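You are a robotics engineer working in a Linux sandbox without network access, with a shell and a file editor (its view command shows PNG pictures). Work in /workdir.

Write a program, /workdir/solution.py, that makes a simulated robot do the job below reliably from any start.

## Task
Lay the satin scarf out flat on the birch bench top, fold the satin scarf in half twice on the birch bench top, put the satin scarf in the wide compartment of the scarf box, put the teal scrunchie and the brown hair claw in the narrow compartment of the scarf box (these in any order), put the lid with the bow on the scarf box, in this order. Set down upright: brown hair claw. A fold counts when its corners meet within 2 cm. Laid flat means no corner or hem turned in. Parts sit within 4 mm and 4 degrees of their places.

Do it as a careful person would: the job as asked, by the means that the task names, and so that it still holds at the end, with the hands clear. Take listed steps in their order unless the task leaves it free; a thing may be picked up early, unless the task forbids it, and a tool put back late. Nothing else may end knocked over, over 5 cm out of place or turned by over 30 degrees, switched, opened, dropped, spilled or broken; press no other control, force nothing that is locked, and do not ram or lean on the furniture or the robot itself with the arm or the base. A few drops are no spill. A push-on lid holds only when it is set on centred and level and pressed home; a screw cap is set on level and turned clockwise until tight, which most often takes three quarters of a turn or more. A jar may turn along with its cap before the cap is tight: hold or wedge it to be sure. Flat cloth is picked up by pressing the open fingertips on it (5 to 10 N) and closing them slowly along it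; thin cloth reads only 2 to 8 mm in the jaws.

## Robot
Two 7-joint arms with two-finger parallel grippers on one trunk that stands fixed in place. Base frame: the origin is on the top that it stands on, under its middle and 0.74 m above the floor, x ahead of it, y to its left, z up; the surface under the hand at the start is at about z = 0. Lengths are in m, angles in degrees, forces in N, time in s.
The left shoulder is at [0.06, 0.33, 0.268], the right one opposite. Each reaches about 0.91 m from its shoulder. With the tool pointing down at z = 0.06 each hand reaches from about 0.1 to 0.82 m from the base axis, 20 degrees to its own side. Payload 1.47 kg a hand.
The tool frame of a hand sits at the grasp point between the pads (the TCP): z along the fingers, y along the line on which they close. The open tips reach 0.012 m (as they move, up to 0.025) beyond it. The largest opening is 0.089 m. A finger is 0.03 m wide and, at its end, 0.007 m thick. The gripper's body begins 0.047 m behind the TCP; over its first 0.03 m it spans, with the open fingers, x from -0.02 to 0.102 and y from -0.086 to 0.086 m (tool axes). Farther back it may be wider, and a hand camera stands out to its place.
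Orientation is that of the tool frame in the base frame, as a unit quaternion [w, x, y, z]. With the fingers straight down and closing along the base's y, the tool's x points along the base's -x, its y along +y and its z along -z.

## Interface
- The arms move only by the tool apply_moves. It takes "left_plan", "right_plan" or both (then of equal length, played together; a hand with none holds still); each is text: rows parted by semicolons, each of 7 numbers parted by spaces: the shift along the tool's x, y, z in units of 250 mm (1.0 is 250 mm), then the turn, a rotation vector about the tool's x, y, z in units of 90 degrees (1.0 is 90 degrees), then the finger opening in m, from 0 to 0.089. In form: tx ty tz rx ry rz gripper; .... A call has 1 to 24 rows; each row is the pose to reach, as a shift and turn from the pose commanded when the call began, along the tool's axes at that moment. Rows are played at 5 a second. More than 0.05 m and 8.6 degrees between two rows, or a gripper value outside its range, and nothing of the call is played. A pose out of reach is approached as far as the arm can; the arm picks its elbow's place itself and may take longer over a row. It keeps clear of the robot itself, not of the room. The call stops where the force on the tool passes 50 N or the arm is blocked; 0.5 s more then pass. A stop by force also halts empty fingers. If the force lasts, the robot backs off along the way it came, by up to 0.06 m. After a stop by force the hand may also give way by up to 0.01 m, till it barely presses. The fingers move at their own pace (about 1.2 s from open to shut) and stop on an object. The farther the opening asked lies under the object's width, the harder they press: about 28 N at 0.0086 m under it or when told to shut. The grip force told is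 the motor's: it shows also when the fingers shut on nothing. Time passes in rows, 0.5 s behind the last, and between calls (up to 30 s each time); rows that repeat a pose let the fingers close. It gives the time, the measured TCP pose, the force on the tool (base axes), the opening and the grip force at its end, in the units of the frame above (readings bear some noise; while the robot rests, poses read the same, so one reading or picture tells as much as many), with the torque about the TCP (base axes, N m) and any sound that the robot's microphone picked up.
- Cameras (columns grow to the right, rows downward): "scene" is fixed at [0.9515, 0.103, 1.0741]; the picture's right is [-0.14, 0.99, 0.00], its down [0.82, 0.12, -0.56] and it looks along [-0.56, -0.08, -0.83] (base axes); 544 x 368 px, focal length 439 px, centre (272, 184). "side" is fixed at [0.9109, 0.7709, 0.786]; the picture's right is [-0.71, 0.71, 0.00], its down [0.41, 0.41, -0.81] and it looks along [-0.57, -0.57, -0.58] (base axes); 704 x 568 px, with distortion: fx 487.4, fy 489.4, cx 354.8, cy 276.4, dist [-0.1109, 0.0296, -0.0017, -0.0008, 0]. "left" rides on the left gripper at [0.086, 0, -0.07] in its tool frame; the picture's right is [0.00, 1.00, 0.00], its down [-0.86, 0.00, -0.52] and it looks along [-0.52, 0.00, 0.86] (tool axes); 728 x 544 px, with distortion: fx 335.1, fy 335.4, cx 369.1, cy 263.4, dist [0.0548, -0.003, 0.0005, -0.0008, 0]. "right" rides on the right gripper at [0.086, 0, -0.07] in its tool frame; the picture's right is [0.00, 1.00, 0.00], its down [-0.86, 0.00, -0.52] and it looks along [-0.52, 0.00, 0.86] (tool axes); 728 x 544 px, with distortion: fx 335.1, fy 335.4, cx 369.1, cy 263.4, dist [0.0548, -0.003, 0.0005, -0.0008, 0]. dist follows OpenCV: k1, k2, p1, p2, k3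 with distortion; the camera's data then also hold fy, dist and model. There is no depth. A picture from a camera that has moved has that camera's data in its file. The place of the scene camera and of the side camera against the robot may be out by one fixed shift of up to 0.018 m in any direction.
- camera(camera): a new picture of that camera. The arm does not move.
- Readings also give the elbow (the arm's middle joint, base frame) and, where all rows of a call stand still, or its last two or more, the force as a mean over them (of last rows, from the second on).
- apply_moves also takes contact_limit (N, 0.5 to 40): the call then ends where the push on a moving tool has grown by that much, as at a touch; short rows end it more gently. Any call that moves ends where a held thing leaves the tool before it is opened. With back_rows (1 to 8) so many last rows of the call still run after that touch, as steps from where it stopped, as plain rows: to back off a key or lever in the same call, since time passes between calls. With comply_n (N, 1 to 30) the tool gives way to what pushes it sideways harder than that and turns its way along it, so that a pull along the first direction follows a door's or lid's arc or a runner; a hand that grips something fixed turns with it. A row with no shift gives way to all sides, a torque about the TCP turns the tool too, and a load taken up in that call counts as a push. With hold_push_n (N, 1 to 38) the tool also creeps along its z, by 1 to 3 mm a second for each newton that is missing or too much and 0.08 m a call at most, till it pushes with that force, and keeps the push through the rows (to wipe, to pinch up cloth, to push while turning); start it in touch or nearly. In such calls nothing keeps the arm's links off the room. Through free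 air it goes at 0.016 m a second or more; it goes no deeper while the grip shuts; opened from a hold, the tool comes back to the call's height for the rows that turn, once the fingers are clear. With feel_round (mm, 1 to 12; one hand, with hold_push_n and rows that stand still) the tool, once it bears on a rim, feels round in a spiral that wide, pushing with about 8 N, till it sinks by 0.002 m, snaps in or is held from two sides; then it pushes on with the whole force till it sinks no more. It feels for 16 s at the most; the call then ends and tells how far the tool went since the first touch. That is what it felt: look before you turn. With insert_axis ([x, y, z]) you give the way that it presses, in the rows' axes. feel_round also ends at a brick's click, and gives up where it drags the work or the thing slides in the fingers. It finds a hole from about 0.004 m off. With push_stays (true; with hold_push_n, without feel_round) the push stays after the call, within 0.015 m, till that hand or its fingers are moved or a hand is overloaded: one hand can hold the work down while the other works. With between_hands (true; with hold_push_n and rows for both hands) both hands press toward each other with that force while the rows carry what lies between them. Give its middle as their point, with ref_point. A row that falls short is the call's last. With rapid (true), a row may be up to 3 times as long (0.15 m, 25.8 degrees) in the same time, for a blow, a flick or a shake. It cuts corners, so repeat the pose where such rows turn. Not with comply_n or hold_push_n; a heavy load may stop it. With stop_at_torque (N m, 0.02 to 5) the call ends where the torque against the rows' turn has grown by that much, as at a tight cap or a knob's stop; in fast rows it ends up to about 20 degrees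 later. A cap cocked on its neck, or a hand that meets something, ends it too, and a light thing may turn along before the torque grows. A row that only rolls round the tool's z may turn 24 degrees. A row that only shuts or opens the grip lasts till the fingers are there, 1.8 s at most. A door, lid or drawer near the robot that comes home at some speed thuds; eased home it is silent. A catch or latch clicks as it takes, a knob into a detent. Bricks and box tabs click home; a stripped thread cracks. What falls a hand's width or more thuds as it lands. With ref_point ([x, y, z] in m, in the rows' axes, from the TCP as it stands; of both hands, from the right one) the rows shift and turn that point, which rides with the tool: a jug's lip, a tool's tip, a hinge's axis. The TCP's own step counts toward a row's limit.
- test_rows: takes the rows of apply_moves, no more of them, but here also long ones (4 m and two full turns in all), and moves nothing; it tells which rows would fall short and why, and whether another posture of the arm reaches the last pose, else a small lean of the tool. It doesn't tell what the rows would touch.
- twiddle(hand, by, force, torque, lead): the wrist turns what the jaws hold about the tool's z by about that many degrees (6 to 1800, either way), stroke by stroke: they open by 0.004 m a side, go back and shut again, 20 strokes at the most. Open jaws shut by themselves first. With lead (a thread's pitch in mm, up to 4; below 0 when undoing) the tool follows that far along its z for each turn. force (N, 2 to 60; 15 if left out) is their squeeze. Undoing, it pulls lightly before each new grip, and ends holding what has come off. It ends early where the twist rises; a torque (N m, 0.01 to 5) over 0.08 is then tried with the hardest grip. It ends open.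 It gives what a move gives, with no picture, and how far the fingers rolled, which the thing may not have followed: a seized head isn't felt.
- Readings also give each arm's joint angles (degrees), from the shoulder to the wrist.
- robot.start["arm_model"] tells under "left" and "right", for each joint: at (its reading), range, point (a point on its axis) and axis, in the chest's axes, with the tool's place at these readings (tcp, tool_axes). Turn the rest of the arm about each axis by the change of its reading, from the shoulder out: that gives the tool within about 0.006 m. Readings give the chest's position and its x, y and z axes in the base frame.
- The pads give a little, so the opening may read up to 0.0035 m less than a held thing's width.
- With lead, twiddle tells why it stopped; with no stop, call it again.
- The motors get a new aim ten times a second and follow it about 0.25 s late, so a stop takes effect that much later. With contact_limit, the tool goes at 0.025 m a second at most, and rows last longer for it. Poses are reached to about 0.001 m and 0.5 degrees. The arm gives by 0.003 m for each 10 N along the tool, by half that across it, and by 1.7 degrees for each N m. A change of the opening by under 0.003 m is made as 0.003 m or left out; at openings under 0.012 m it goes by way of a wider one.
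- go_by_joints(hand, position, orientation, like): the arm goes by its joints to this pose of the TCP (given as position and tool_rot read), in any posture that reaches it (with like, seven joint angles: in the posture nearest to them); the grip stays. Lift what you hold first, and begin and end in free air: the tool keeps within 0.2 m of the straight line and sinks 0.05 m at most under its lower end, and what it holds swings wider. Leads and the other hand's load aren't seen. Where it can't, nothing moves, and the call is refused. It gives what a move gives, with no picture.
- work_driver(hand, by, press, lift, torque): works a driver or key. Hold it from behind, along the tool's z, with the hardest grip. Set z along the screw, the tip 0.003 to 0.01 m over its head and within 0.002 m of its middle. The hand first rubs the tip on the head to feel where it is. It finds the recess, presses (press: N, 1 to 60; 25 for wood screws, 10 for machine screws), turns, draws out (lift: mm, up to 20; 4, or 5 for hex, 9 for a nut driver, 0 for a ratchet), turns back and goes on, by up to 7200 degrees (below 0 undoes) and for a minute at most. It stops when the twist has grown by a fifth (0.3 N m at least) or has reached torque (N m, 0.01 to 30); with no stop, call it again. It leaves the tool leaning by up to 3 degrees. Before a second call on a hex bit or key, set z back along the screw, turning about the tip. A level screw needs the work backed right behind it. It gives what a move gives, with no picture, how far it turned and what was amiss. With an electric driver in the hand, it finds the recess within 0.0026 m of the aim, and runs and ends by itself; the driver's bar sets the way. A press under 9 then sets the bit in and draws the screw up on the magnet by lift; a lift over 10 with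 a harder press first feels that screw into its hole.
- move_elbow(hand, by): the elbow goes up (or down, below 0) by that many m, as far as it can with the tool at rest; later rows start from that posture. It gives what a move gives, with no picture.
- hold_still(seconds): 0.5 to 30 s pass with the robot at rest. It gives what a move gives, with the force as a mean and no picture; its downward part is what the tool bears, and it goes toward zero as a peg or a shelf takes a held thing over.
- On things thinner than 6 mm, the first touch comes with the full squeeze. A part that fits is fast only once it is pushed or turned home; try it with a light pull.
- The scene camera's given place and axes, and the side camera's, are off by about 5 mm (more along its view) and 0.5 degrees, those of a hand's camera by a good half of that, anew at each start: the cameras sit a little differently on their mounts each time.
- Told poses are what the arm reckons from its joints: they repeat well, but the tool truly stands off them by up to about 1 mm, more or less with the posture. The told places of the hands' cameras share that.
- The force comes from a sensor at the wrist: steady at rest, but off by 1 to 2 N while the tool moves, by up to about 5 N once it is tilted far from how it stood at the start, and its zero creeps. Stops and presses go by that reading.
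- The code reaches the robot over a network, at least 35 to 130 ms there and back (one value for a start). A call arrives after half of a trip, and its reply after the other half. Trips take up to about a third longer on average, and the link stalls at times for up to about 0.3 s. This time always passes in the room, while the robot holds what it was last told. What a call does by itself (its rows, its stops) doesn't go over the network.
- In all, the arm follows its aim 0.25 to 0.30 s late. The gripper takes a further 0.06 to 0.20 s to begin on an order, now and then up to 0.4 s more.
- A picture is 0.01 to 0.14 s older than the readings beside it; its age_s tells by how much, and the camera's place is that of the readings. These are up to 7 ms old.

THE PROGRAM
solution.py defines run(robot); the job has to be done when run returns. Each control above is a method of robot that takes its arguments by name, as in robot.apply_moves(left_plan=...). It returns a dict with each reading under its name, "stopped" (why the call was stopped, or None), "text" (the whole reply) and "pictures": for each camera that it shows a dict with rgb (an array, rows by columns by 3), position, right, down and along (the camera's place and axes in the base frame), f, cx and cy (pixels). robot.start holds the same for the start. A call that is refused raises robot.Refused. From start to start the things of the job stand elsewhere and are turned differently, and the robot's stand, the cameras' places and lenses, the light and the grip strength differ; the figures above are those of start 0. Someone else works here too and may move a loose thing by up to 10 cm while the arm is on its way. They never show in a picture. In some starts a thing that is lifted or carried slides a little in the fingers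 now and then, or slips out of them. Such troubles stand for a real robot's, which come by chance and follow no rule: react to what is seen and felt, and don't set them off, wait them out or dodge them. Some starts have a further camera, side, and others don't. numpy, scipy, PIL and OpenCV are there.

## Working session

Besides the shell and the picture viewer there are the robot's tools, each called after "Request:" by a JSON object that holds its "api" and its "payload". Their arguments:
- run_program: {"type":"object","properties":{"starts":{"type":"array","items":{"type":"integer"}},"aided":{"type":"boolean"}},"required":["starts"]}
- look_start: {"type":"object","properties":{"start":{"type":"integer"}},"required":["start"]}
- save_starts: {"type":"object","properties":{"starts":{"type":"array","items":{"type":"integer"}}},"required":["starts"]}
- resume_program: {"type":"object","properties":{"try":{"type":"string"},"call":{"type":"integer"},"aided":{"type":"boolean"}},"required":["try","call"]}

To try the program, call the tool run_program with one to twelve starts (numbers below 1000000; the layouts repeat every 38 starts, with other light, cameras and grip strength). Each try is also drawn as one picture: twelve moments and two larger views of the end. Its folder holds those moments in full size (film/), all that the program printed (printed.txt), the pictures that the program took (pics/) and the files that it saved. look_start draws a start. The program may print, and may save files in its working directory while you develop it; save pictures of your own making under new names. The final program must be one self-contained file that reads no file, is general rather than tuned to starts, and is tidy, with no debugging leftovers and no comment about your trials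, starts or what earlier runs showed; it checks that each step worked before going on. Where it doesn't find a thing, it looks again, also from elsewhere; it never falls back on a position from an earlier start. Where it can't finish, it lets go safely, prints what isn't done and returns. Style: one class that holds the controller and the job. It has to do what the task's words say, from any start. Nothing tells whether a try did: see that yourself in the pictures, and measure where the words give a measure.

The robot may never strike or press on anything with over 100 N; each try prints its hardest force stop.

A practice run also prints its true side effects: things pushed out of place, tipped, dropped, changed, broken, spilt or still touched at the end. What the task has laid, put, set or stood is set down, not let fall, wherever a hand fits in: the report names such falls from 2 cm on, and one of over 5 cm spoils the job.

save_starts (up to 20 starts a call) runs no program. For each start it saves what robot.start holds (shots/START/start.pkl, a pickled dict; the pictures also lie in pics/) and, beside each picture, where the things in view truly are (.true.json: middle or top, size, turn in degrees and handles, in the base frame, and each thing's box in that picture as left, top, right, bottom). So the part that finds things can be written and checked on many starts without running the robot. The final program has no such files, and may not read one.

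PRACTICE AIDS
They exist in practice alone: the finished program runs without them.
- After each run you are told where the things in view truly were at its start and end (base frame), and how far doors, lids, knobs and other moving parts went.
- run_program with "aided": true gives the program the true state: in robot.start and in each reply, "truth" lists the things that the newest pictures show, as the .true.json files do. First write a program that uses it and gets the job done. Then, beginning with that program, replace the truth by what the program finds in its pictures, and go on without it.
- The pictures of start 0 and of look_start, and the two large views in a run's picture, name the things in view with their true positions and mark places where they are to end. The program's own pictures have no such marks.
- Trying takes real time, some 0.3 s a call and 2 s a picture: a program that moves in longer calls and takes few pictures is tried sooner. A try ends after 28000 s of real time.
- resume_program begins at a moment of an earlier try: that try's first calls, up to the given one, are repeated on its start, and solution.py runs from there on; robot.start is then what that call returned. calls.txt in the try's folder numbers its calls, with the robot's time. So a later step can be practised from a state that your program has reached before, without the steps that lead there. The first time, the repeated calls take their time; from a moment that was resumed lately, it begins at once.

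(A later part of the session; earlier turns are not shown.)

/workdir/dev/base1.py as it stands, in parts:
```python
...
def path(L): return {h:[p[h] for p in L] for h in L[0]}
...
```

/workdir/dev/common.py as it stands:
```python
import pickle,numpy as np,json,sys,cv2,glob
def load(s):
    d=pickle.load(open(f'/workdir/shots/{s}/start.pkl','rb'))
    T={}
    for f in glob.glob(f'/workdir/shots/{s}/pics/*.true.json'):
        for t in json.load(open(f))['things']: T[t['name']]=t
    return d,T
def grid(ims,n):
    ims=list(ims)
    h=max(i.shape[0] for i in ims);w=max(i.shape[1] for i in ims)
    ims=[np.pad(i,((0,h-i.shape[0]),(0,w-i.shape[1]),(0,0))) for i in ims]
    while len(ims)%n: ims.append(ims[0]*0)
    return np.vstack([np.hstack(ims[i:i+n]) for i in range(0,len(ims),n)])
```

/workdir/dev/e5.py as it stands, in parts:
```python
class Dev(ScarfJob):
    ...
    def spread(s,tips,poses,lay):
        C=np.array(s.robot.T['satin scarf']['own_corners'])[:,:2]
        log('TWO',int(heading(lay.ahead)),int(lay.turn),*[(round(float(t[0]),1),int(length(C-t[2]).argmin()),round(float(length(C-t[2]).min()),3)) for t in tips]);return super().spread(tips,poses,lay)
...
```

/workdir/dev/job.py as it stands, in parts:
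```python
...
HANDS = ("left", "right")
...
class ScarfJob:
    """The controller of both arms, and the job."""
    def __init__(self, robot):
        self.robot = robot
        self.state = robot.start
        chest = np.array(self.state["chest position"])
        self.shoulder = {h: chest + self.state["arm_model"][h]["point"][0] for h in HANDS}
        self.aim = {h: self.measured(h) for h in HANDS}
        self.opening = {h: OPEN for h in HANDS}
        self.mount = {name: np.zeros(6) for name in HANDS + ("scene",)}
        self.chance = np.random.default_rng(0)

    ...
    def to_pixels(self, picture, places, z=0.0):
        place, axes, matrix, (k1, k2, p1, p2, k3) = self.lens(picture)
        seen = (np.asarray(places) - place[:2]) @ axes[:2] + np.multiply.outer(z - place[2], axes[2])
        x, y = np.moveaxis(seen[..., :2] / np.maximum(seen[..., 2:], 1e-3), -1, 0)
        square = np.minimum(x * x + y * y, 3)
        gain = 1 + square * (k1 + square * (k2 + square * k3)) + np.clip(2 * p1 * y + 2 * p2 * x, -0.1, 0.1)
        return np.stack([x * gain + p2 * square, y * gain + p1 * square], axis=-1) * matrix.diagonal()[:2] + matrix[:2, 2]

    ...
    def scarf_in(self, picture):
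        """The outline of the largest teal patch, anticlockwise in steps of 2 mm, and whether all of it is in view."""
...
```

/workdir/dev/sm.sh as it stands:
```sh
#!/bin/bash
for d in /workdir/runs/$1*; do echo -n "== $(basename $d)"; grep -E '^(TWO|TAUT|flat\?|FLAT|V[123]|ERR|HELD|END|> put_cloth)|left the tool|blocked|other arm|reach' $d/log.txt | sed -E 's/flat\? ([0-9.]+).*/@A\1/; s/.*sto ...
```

View /workdir/dev/m.png

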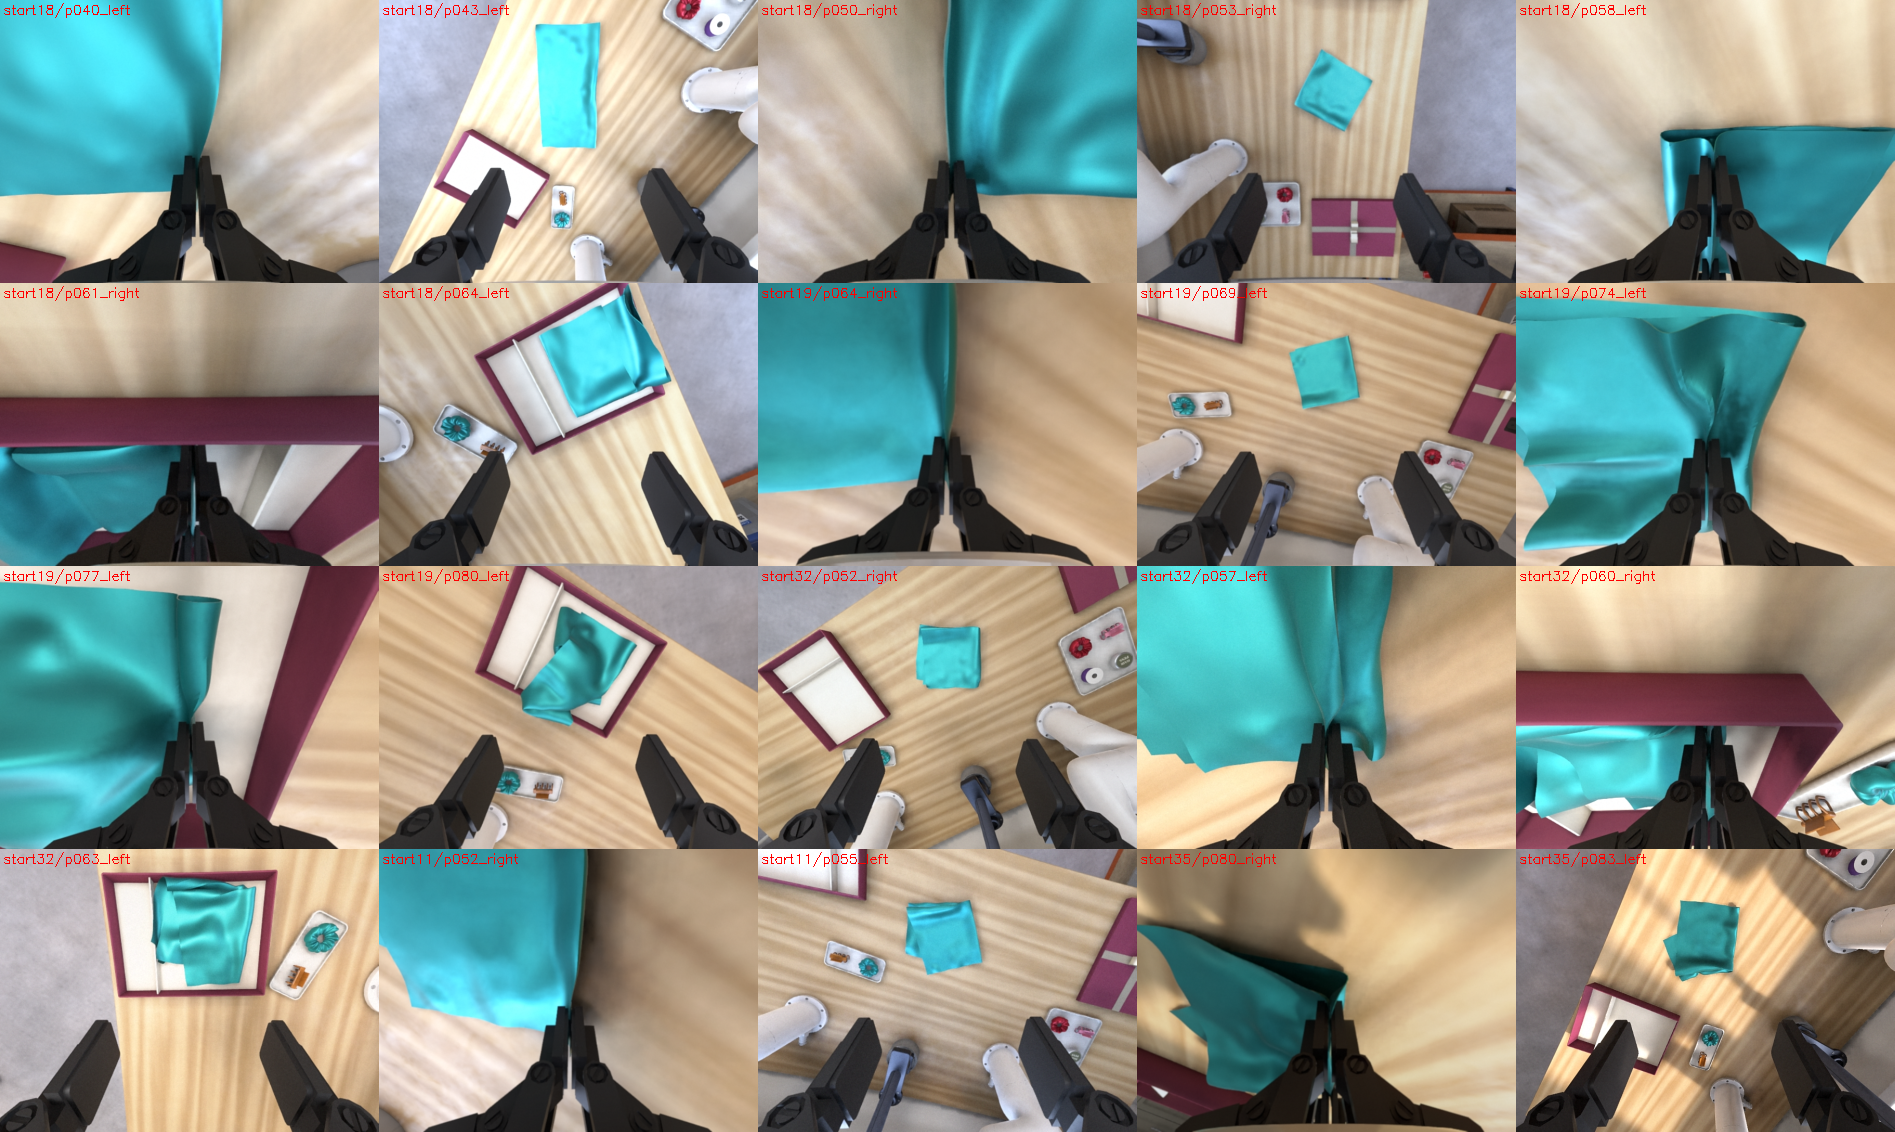

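```bash
cd /workdir && grep -h 'flat? \(0.9[5-9]\|1\)' runs/008_start{6,15,27,28,10}/log.txt | sed 's/0\.//g' | tr '\n' ';'; cd dev; cat > t3.py <<'E'
import sys,os
from common import *
from job import *
class R: start=load(3)[0]
j=ScarfJob(R);ims=[];N=int(sys.argv[2]);W=float(sys.argv[3])
for f in [f for g in sys.argv[4:] for f in sorted(glob.glob('/workdir/runs/'+g+'*.pkl'))]:
    p=pickle.load(open(f,'rb'));im=cv2.imread(f[:-3]+'png');p['rgb']=im[...,::-1].copy()
    if p['position'][2]<.25 or p['camera'] not in HANDS: continue
    o,w=j.scarf_in(p)
    if o is None: continue
    c=np.array(cv2.minEnclosingCircle(o.astype(np.float32))[0]);K=N/W
    g=np.stack(np.meshgrid(c[0]+W/2-np.arange(N)/K,c[1]+W/2-np.arange(N)/K,indexing='ij'),-1)
    im=cv2.remap(im,j.to_pixels(p,g).astype(np.float32),None,cv2.INTER_LINEAR)
    P=lambda q:(int((c[1]+W/2-q[1])*K),int((c[0]+W/2-q[0])*K))
    for q in p['truth'].get('satin scarf',{}).get('own_corners',[]):cv2.circle(im,P(q),3,(0,0,255),1)
    cv2.putText(im,'%s %s'%(f.split('/')[3],os.path.basename(f)[:4]),(3,14),0,.45,(0,0,255),1);ims.append(im)
cv2.imwrite('m.png',grid(ims,int(sys.argv[1])))
E
python3 t3.py 5 340 .45 '008_start6/p0[3-9]' '008_start15/p0[4-9]' '008_start27/p0[3-7]'
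```

```text
flat? 1.002 [344, 342, 346, 339] [485, 485];flat? 99 [342, 339, 341, 344] [482, 483];flat? 987 [344, 338, 34, 342] [486, 48];flat? 982 [338, 34, 342, 336] [484, 475];flat? 988 [339, 333, 337, 342] [484, 471];flat? 971 [342, 344, 337, 342] [489, 476];flat? 987 [341, 34, 345, 345] [493, 477];flat? 99 [34, 338, 344, 34] [489, 474];flat? 992 [346, 338, 343, 343] [493, 476];flat? 974 [34, 347, 343, 339] [486, 482];flat? 976 [344, 341, 337, 342] [49, 474];flat? 976 [344, 344, 337, 345] [49, 479];flat? 974 [342, 342, 344, 34] [486, 482];flat? 969 [347, 336, 335, 343] [477, 485];flat? 982 [338, 338, 338, 333] [478, 474];flat? 975 [34, 339, 341, 343] [49, 474];flat? 989 [348, 34, 348, 343] [484, 491];flat? 976 [338, 341, 347, 336] [487, 476];flat? 1.009 [349, 344, 346, 353] [496, 488];
```

View /workdir/dev/m.png

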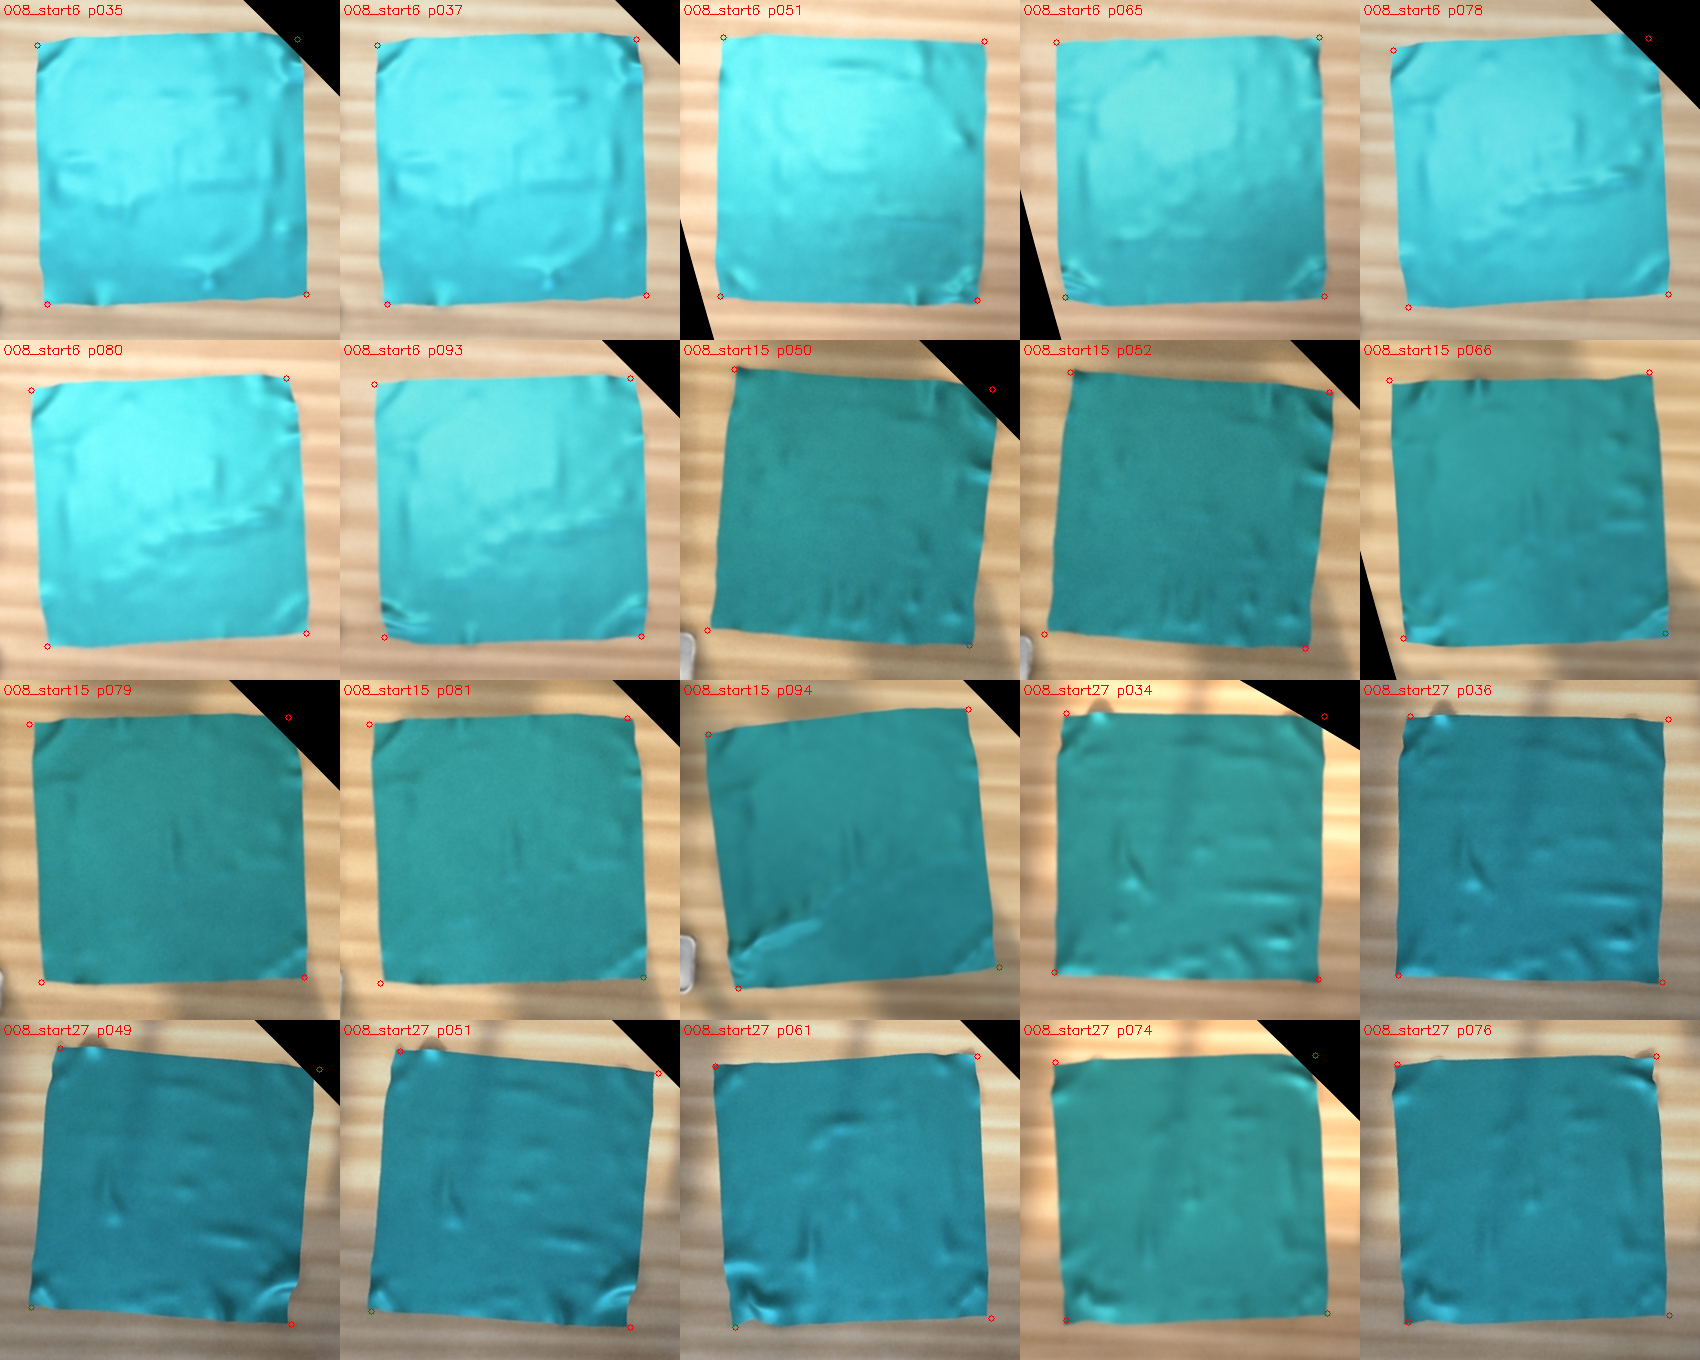

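```bash
cd /workdir/dev; ls; wc -l src/*; cat mk.sh; cat src/a_head.py src/b_arm.py
```

```text
base0.py
base1.py
common.py
e1.py
e2.py
e3.py
e4.py
e5.py
fake.py
job.py
lg.sh
log.txt
m.png
map.png
map.py
mk.sh
mont.py
ov.py
ov0.png
ov1.png
ov2.png
room.py
sm.sh
src
t1.py
t2.py
t3.py
wrap.py
  107 src/a_head.py
  191 src/b_arm.py
   64 src/c_see.py
   83 src/e_scarf.py
  187 src/f_cloth.py
  632 total
#!/bin/bash
# mk.sh experiment.py : dev build;  mk.sh : final build
cd /workdir
if [ -z "$1" ]; then cat dev/src/*.py > solution.py; else cat dev/src/*.py dev/wrap.py dev/$1 > solution.py; fi
cat dev/src/*.py > dev/job.py; python3 -m py_compile solution.py && rm -rf __pycache__; date
"""Spread a scarf, fold it twice, box it with a scrunchie and a hair claw, and put the lid on.

A hand pose is six numbers: the place of the shut fingertips, the heading of the tool's x axis (the side of
its camera) in degrees, and the level vector, in degrees, by which the wrist leans from over the tips.
"""
import itertools
from collections import namedtuple

import cv2
import numpy as np
from scipy import ndimage
from scipy.optimize import least_squares
from scipy.spatial.transform import Rotation

HANDS = ("left", "right")
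SIDE = {"left": 1, "right": -1}
OTHER = {"left": "right", "right": "left"}

# The robot
OPEN = 0.088
TIP = 0.026
TIP_HALF_WIDTH = 0.012
CAMERA = np.array([0.086, 0.0, -0.07 - TIP])
UPPER_ARM, FOREARM, FOREARM_KINK, WRIST_OFFSET, WRIST_TO_TIP = 0.2977, 0.3512, 12.75, 0.076, 0.273
HAND_BALLS = np.array([
    [0, 0, -0.025, 0.022], [0, 0.04, -0.09, 0.028], [0, -0.04, -0.09, 0.028], [0, 0.02, -0.14, 0.04],
    [0, -0.02, -0.14, 0.04], [0, 0, -0.2, 0.052], [0, 0, -0.27, 0.052], [0.086, 0, -0.105, 0.026],
    [0.055, 0, -0.14, 0.02]])
CLEAR_HEIGHT = 0.085
MAX_STRAIN = 6.0

# The things
SCARF = 0.35
BITE = 0.036
GRIP_DEPTH = 0.036
PINCH_PUSH = 7
BOX = (0.290, 0.216, 0.042)
LID = (0.299, 0.225, 0.016)

# How hanging cloth is laid: where the grips end, the way they go, by how much the cloth is turned on the way,
# how far it hangs, how high it is carried and how high the surface lies.
Lay = namedtuple("Lay", "end ahead turn hang top floor lean", defaults=[0.0, 0.0])


class Unfinished(Exception):
    """A step of the job could not be done."""


def unit(v):
    v = np.asarray(v, float)
    return v / np.maximum(np.linalg.norm(v, axis=-1, keepdims=True), 1e-9)


def length(v):
    return np.linalg.norm(v, axis=-1)


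def dot(a, b):
    return np.sum(a * b, axis=-1)


def cross(a, b):
    return a[..., 0] * b[..., 1] - a[..., 1] * b[..., 0]


def heading(v):
    v = np.asarray(v)
    return np.degrees(np.arctan2(v[..., 1], v[..., 0]))


def way(angle):
    return np.stack([np.cos(np.radians(angle)), np.sin(np.radians(angle))], axis=-1)


def leftward(v):
    return np.stack([-v[..., 1], v[..., 0]], axis=-1)


def wrap(angle, period=360):
    return (angle + period / 2) % period - period / 2


def over(value, limit):
    return np.maximum(value - limit, 0)


def pose(xy, z, yaw, lean=(0, 0)):
    return np.array([xy[0], xy[1], z, yaw, lean[0], lean[1]], float)


def shifted(hand_pose, xy=(0, 0), z=0.0):
    return hand_pose + pose(xy, z, 0)


class ScarfJob:
    """The controller of both arms, and the job."""

    def __init__(self, robot):
        self.robot = robot
        self.state = robot.start
        chest = np.array(self.state["chest position"])
        self.shoulder = {h: chest + self.state["arm_model"][h]["point"][0] for h in HANDS}
        self.aim = {h: self.measured(h) for h in HANDS}
        self.opening = {h: OPEN for h in HANDS}
        self.mount = {name: np.zeros(6) for name in HANDS + ("scene",)}
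        self.chance = np.random.default_rng(0)

    # ---- The arms' geometry

    @staticmethod
    def rotation(poses):
        poses = np.asarray(poses)
        zero = np.zeros(poses.shape[:-1])
        lean = Rotation.from_rotvec(np.stack([-poses[..., 5], poses[..., 4], zero], axis=-1), degrees=True)
        return lean * Rotation.from_euler("ZX", np.stack([poses[..., 3], zero + 180], axis=-1), degrees=True)

    def bearing(self, hand, place):
        return heading(np.asarray(place)[..., :2] - self.shoulder[hand][:2])

    def measured(self, hand):
        w, x, y, z = self.state[hand + "_tool_rot"]
        turn = Rotation.from_quat([x, y, z, w])
        along = turn.apply([0, 0, 1])
        tip = self.state[hand + "_position"] + TIP * along
        lean = -unit(along[:2]) * heading([-along[2], length(along[:2])])
        yaw = heading((Rotation.from_rotvec([lean[1], -lean[0], 0], degrees=True) * turn).apply([1, 0, 0]))
        near = self.bearing(hand, tip) + SIDE[hand] * self.state[hand + "_joint angles"][6]
        return pose(tip, tip[2], near + wrap(yaw - near), lean)

    def arm_shape(self, hand, poses):
        """Balls that enclose hand and forearm, and how awkward each pose is for the arm with its elbow up."""
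        axes = self.rotation(poses).as_matrix()
        along, shoulder = axes[:, :, 2], self.shoulder[hand]
        flange = poses[:, :3] - WRIST_TO_TIP * along
        outward = unit((flange - shoulder) * [1, 1, 0])
        forearm = outward
        for _ in range(3):
            offset = forearm + 0.5 * outward
            offset = unit(offset - dot(offset, along)[:, None] * along)
            wrist = flange - WRIST_OFFSET * offset
            reach, line = length(wrist - shoulder), unit(wrist - shoulder)
            upward = unit([0, 0, 1] - line[:, 2:] * line)
            rise = np.arccos(np.clip((reach**2 + FOREARM**2 - UPPER_ARM**2) / (2 * reach * FOREARM), -1, 1))[:, None]
            elbow = wrist - FOREARM * (line * np.cos(rise) - upward * np.sin(rise))
            rise = rise + np.radians(FOREARM_KINK)
            forearm = line * np.cos(rise) - upward * np.sin(rise)
        bend = np.degrees(np.arctan2(dot(forearm, offset), dot(forearm, along)))
        roll = np.abs(poses[:, 3] - heading(outward))
        centres = np.concatenate([poses[:, None, :3] + np.einsum("nij,kj->nki", axes, HAND_BALLS[:, :3]),
                                  np.linspace(wrist, elbow, 5, axis=1)[:, :4]], axis=1)
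        radii = np.r_[HAND_BALLS[:, 3], [0.058] * 4]
        to_trunk = (length(centres[..., :2]) - radii).min(axis=1)
        to_bases = np.min([(length(centres[:, :-4, :2] - base[:2]) - radii[:-4]).min(axis=1)
                           for base in self.shoulder.values()], axis=0)
        strain = (20 * over(reach, 0.59) + 600 * over(reach, 0.632) + 10 * over(0.23, reach) + 300 * over(0.17, reach)
                  + 0.05 * over(20, bend) + 0.3 * over(5, bend) + 0.02 * over(roll, 100) + 0.4 * over(roll, 155)
                  + 20 * over(dot(shoulder - elbow, outward), 0.07)
                  + 300 * over(0.075, to_trunk) + 300 * over(0.09, to_bases))
        return centres, radii, strain

    def easy_lean(self, hand, place, z):
        """The lean that brings a far place within reach, or keeps the wrist clear of the robot at a near one."""
        outward = place - self.shoulder[hand][:2]
        far = np.sqrt(0.59**2 - np.minimum(z, 0.5) ** 2) + WRIST_OFFSET
        lean = 200 * over(0.26, length(outward)) - np.minimum(200 * over(length(outward), far), 55)
        return unit(outward) * lean[..., None] + unit(place) * 200 * over(0.2, length(place))[..., None]

    def along_jaws(self, hand, towards):
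        """The level direction of the line of the jaws, in the sense nearer to the given one."""
        line = leftward(way(self.aim[hand][3]))
        return line if line @ towards > 0 else -line

    def strain(self, paths):
        """How awkward paths of equal length, by hand, are at their worst, nearness of the arms included."""
        shapes = [self.arm_shape(hand, np.atleast_2d(path)) for hand, path in paths.items()]
        total = sum(shape[2].max() for shape in shapes)
        return total + self.crowding(*shapes) if len(shapes) == 2 else total

    @staticmethod
    def crowding(one, other):
        gap = (length(one[0][:, :, None] - other[0][:, None]) - one[1][:, None] - other[1]).min()
        return 30 * over(0.03, gap) + 600 * over(0.012, gap)

    def easiest(self, choices):
        """From lists of (cost, path) by hand, the paths that go best together, and their strain.

        The jaws are the same after half a turn, so each path is also tried that way round.
        """
        short_lists = []
        for hand, options in choices.items():
            rated = []
            for cost, path in options:
                path = np.atleast_2d(path)
                roll = np.mean(path[:, 3] - self.bearing(hand, path))
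                for wanted in (wrap(roll), wrap(roll + 180)):
                    turned = path + pose((0, 0), 0, wanted - roll)
                    shape = self.arm_shape(hand, turned)
                    detour = 0.001 * abs(turned[0, 3] - self.aim[hand][3])
                    rated.append((cost + detour + shape[2].max(), turned, shape))
            short_lists.append(sorted(rated, key=lambda entry: entry[0])[:12])
        best = (np.inf, None)
        for group in itertools.product(*short_lists):
            cost = sum(entry[0] for entry in group)
            if len(group) == 2 and cost < best[0]:
                cost += self.crowding(group[0][2], group[1][2])
            if cost < best[0]:
                best = (cost, {hand: entry[1] for hand, entry in zip(choices, group)})
        return best

    # ---- Moving

    def force(self, hand):
        return np.array(self.state.get(hand + "_mean force", self.state[hand + "_wrist_force"]))

    def gap(self, hand):
        return self.state[hand + "_finger_gap"]

    def rows_text(self, hand, poses, openings):
        start = self.rotation(self.aim[hand])
        turns = self.rotation(poses)
        shifts = poses[:, :3] - turns.apply([0, 0, TIP]) - self.aim[hand][:3] + start.apply([0, 0, TIP])
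        rows = np.c_[start.inv().apply(shifts) / 0.25, (start.inv() * turns).as_rotvec(degrees=True) / 90, openings]
        return "; ".join(" ".join(f"{value:.5f}" for value in row) for row in rows)

    def play(self, rows, openings=None, **options):
        """Play rows of poses, by hand. True if the hands got to the end of them."""
        count = len(next(iter(rows.values())))
        rows = {hand: np.array(poses) for hand, poses in rows.items()}
        openings = {hand: np.broadcast_to((openings or {}).get(hand, self.opening[hand]), count) for hand in rows}
        for part in np.array_split(np.arange(count), -(-count // 24)):
            plans = {hand + "_plan": self.rows_text(hand, rows[hand][part], openings[hand][part]) for hand in rows}
            self.state = self.robot.apply_moves(**plans, **options)
            arrived = not self.state["stopped"]
            for hand in rows:
                wanted, now = rows[hand][part[-1]], self.measured(hand)
                miss = length(now[:3] - wanted[:3]) + 0.002 * length(now[3:] - wanted[3:])
                miss -= 0.0006 * length(self.force(hand))
                self.opening[hand] = openings[hand][part[-1]]
                self.aim[hand] = now if self.state["stopped"] or "hold_push_n" in options or miss > 0.003 else wanted
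                arrived = arrived and (miss < 0.012 or "hold_push_n" in options)
            if not arrived:
                return False
        return True

    def move(self, paths, step=0.035, openings=None, rest=0, **options):
        """Go in straight lines through poses, by hand, in steps of a row."""
        keys = {hand: np.vstack([self.aim[hand], path]) for hand, path in paths.items()}
        legs = np.array([np.diff(path, axis=0) for path in keys.values()])
        counts = np.maximum(length(legs[..., :3]) / step, (np.abs(legs[..., 3]) + length(legs[..., 4:])) / 8.4)
        counts = np.maximum(np.ceil(counts.max(axis=0)), 1).astype(int)
        rows = {hand: np.vstack([np.linspace(a, b, n + 1)[1:] for a, b, n in zip(path, path[1:], counts)]
                                + [path[-1]] * rest) for hand, path in keys.items()}
        return self.play(rows, openings, **options)

    def set_jaws(self, hands, opening):
        for _ in range(3):
            if self.play({hand: [self.aim[hand]] for hand in hands}, {hand: opening for hand in hands}):
                break

    def rest_pose(self, hand):
        return pose(self.shoulder[hand][:2] + 0.38 * way(25 * SIDE[hand]), 0.17, 0)

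    def route(self, hand, goal):
        """Long rows to a pose: up clear of the things, then round the shoulder."""
        start = self.aim[hand]
        raised = shifted(start, z=over(CLEAR_HEIGHT, start[2]))
        count = max(length(goal[:3] - raised[:3]) / 0.075, (abs(goal[3] - start[3]) + length(goal[4:] - start[4:])) / 22)
        rows = np.linspace(raised, goal, int(count) + 2)
        ends = rows[[0, -1], :2] - self.shoulder[hand][:2]
        rows[:, :2] = self.shoulder[hand][:2] + (np.linspace(*length(ends), len(rows))[:, None]
                                                 * way(np.linspace(*heading(ends), len(rows))))
        rows[1:-1, 0] = np.maximum(rows[1:-1, 0], np.sqrt(over(0.22**2, rows[1:-1, 1] ** 2)))
        return rows if raised[2] > start[2] + 0.01 else rows[1:]

    def travel(self, goals, opening=OPEN):
        """Bring empty hands to poses through the air; a hand without a goal gets out of the way."""
        resting = {hand: self.rest_pose(hand) for hand in HANDS}
        openings = {hand: opening for hand in goals}
        goals = {**resting, **goals}
        for _ in range(4):
            routes = {hand: self.route(hand, goals[hand]) for hand in HANDS}
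            if self.play_apart(routes, openings):
                return
            self.play_apart({hand: self.route(hand, resting[hand]) for hand in HANDS}, None, anyhow=True)
        raise Unfinished("the arms cannot get to where they are needed")

    def play_apart(self, routes, openings, anyhow=False):
        """Play both routes together or, where the arms would meet, one after the other."""
        timings = []
        for waits in ({}, {"left": len(routes["right"])}, {"right": len(routes["left"])}):
            count = max(waits.get(hand, 0) + len(routes[hand]) for hand in HANDS)
            rows = {hand: np.vstack([self.aim[hand]] * waits.get(hand, 0) + [routes[hand]]
                                    + [routes[hand][-1]] * count)[:count] for hand in HANDS}
            crowding = self.crowding(*[self.arm_shape(hand, rows[hand]) for hand in HANDS])
            timings.append((crowding + bool(waits), rows))
        crowding, rows = min(timings, key=lambda timing: timing[0])
        return (anyhow or crowding < MAX_STRAIN + 1) and self.play(rows, openings, rapid=True)
```

```bash
cd /workdir/dev; cat src/c_see.py src/e_scarf.py
```

```text
    # ---- Seeing

    def picture(self, camera):
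        return dict(self.robot.camera(camera=camera)["pictures"][camera], camera=camera)

    def lens(self, picture, mount=None):
        """The camera's place and axes, corrected for how it sits on its mount, and its matrix and distortion."""
        mount = self.mount[picture["camera"]] if mount is None else mount
        axes = np.column_stack([picture["right"], picture["down"], picture["along"]])
        matrix = np.array([[picture["f"], 0, picture["cx"]], [0, picture.get("fy", picture["f"]), picture["cy"]],
                           [0, 0, 1]])
        return (picture["position"] + axes @ mount[:3], axes @ cv2.Rodrigues(mount[3:])[0], matrix,
                np.array(picture.get("dist", np.zeros(5)), float))

    def rays(self, picture, pixels):
        """The directions of pixels in the camera's axes."""
        flat = cv2.undistortPoints(np.array(pixels, float).reshape(-1, 1, 2), *self.lens(picture)[2:])[:, 0]
        return np.c_[flat, np.ones(len(flat))]

    def on_level(self, picture, pixels, z=0.0):
        place, axes = self.lens(picture)[:2]
        rays = self.rays(picture, pixels) @ axes.T
        return place[:2] + rays[:, :2] * (z - place[2]) / np.minimum(rays[:, 2:], -0.02)

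    def to_pixels(self, picture, places, z=0.0):
        place, axes, matrix, (k1, k2, p1, p2, k3) = self.lens(picture)
        seen = (np.asarray(places) - place[:2]) @ axes[:2] + np.multiply.outer(z - place[2], axes[2])
        x, y = np.moveaxis(seen[..., :2] / np.maximum(seen[..., 2:], 1e-3), -1, 0)
        square = np.minimum(x * x + y * y, 3)
        gain = 1 + square * (k1 + square * (k2 + square * k3)) + np.clip(2 * p1 * y + 2 * p2 * x, -0.1, 0.1)
        return np.stack([x * gain + p2 * square, y * gain + p1 * square], axis=-1) * matrix.diagonal()[:2] + matrix[:2, 2]

    @staticmethod
    def channels(picture, blur=0.7):
        return cv2.GaussianBlur(picture["rgb"].astype(np.float32), (0, 0), blur).transpose(2, 0, 1)

    def teal(self, picture):
        red, green, blue = self.channels(picture)
        return (np.minimum(green, blue) - red > 0.2 * (green + 15)) & (blue < 1.5 * green)

    @staticmethod
    def blobs(mask):
        found = cv2.findContours(mask.astype(np.uint8), cv2.RETR_EXTERNAL, cv2.CHAIN_APPROX_NONE)[0]
        return [contour[:, 0] for contour in found if len(contour) > 8]

    @staticmethod
    def area(outline):
        return cv2.contourArea(outline.astype(np.float32))

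    def view_pose(self, hand, place, height, yaws=range(-180, 180, 15)):
        """The easiest pose, and its strain, that shows a place from above in the part of the picture free of fingers."""
        yaws = np.array(yaws, float)
        poses = np.c_[np.zeros((len(yaws), 3)), yaws, -17 * way(yaws)]
        poses[:, :3] = np.r_[place, height] - self.rotation(poses).apply(CAMERA)
        poses[:, 3] = self.bearing(hand, poses) + wrap(yaws - self.bearing(hand, poses))
        strain = self.arm_shape(hand, poses)[2] + 0.002 * np.abs(poses[:, 3] - self.aim[hand][3])
        return strain.min(), poses[strain.argmin()]

    def look_down(self, place, height, hands=HANDS):
        views = {hand: self.view_pose(hand, place, height) for hand in hands}
        hand = min(views, key=lambda name: views[name][0])
        self.travel({hand: views[hand][1]})
        return self.picture(hand)

    # ---- The scarf as it lies

    def scarf_in(self, picture):
        """The outline of the largest teal patch, anticlockwise in steps of 2 mm, and whether all of it is in view."""
        patches = [(self.on_level(picture, blob, 0.001), blob) for blob in self.blobs(self.teal(picture))]
        patches = [patch for patch in patches if length(patch[0].mean(axis=0) - (0.35, 0)) < 0.5]
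        outline, blob = max(patches, key=lambda patch: self.area(patch[0]), default=(None, None))
        if outline is None or self.area(outline) < 0.008:
            return None, False
        if cv2.contourArea(outline.astype(np.float32), oriented=True) < 0:
            outline = outline[::-1]
        outline = ndimage.gaussian_filter1d(outline, 1.0, axis=0, mode="wrap")
        outline = np.vstack([outline, outline[0]])
        run = np.r_[0, np.cumsum(length(np.diff(outline, axis=0)))]
        outline = np.column_stack([np.interp(np.arange(0, run[-1], 0.002), run, axis) for axis in outline.T])
        return outline, self.in_clear_view(picture, blob).all()

    @staticmethod
    def in_clear_view(picture, pixels):
        """Which pixels lie inside the picture and, for a hand's camera, off its open fingers."""
        rows, columns = picture["rgb"].shape[:2]
        x, y = pixels[..., 0], pixels[..., 1]
        inside = (x > 1) & (x < columns - 2) & (y > 1) & (y < rows - 2)
        if picture["camera"] not in HANDS:
            return inside
        aside, below = np.abs(x - picture["cx"]) / picture["f"], (y - picture["cy"]) / picture["f"]
        return inside & (below < 0.72) & ((below < 0.14) | (aside < 0.3) | (aside > 0.42 + 1.1 * below))

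    def look_at_scarf(self):
        height = 0.55
        for _ in range(4):
            picture = self.look_down(self.scarf_place, height)
            outline, whole = self.scarf_in(picture)
            if outline is None:
                self.travel({})
                picture = self.picture("scene")
                outline = self.scarf_in(picture)[0]
            if outline is not None:
                self.scarf_place = np.array(cv2.minEnclosingCircle(outline.astype(np.float32))[0])
            if whole:
                break
            height = 0.6
        if outline is None:
            raise Unfinished("the scarf is nowhere to be seen")
        return outline, picture

    def tips_of(self, outline, picture):
        """The outline's points as (doubt, index, place, way inward); a bare corner of one layer has little doubt."""
        def angles(span):
            ahead, behind = np.roll(outline, -span, axis=0) - outline, np.roll(outline, span, axis=0) - outline
            return np.degrees(np.arctan2(cross(ahead, behind), dot(ahead, behind))) % 360

        close, middle, wide = angles(4), angles(9), angles(20)
        shade = np.log(self.channels(picture, 0.8)[1] + 10)
        creases = np.hypot(*np.gradient(shade))
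        tips = []
        for index in np.flatnonzero((close == ndimage.minimum_filter1d(close, 11, mode="wrap")) & (middle < 150)):
            around = np.roll(outline, -index, axis=0) - outline[index]
            ahead, behind = unit(around[15]), unit(around[-15])
            inward = way(heading(ahead) + (heading(behind) - heading(ahead)) % 360 / 2)
            crooked = np.abs(cross(ahead, around[:22])).max() + np.abs(cross(behind, around[-21:])).max()
            fan = outline[index] + np.arange(0.012, 0.05, 0.002)[:, None, None] * way(
                heading(inward) + np.linspace(-0.3, 0.3, 15) * min(wide[index], 120))
            x, y = self.to_pixels(picture, fan.reshape(-1, 2)).T
            creased = np.percentile(ndimage.map_coordinates(creases, [y, x], order=1), 97)
            doubt = (over(abs(middle[index] - 92), 6) / 20 + over(abs(wide[index] - 88), 8) / 25
                     + over(close[index], 108) / 15 + over(crooked, 0.005) / 0.01 + over(creased, 0.04) / 0.06)
            tips.append((doubt, index, outline[index] - 0.002 * inward, inward))
        return sorted(tips, key=lambda tip: tip[0])

    @staticmethod
    def corners_of(outline):
        """The four corners of a roughly oblong outline, anticlockwise."""
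        turn = cv2.minAreaRect(outline.astype(np.float32))[2]
        return np.array([outline[np.argmax(outline @ out)] + 0.002 * out for out in way(turn + np.arange(45, 360, 90))])

    def lies_flat(self, outline):
        corners = self.corners_of(outline)
        sides = length(corners - np.roll(corners, 1, axis=0))
        diagonals = length(corners[:2] - corners[2:])
        return (self.area(outline) > 0.965 * SCARF**2 and sides.min() > SCARF - 0.01
                and diagonals.min() > SCARF * 2**0.5 - 0.016)
```

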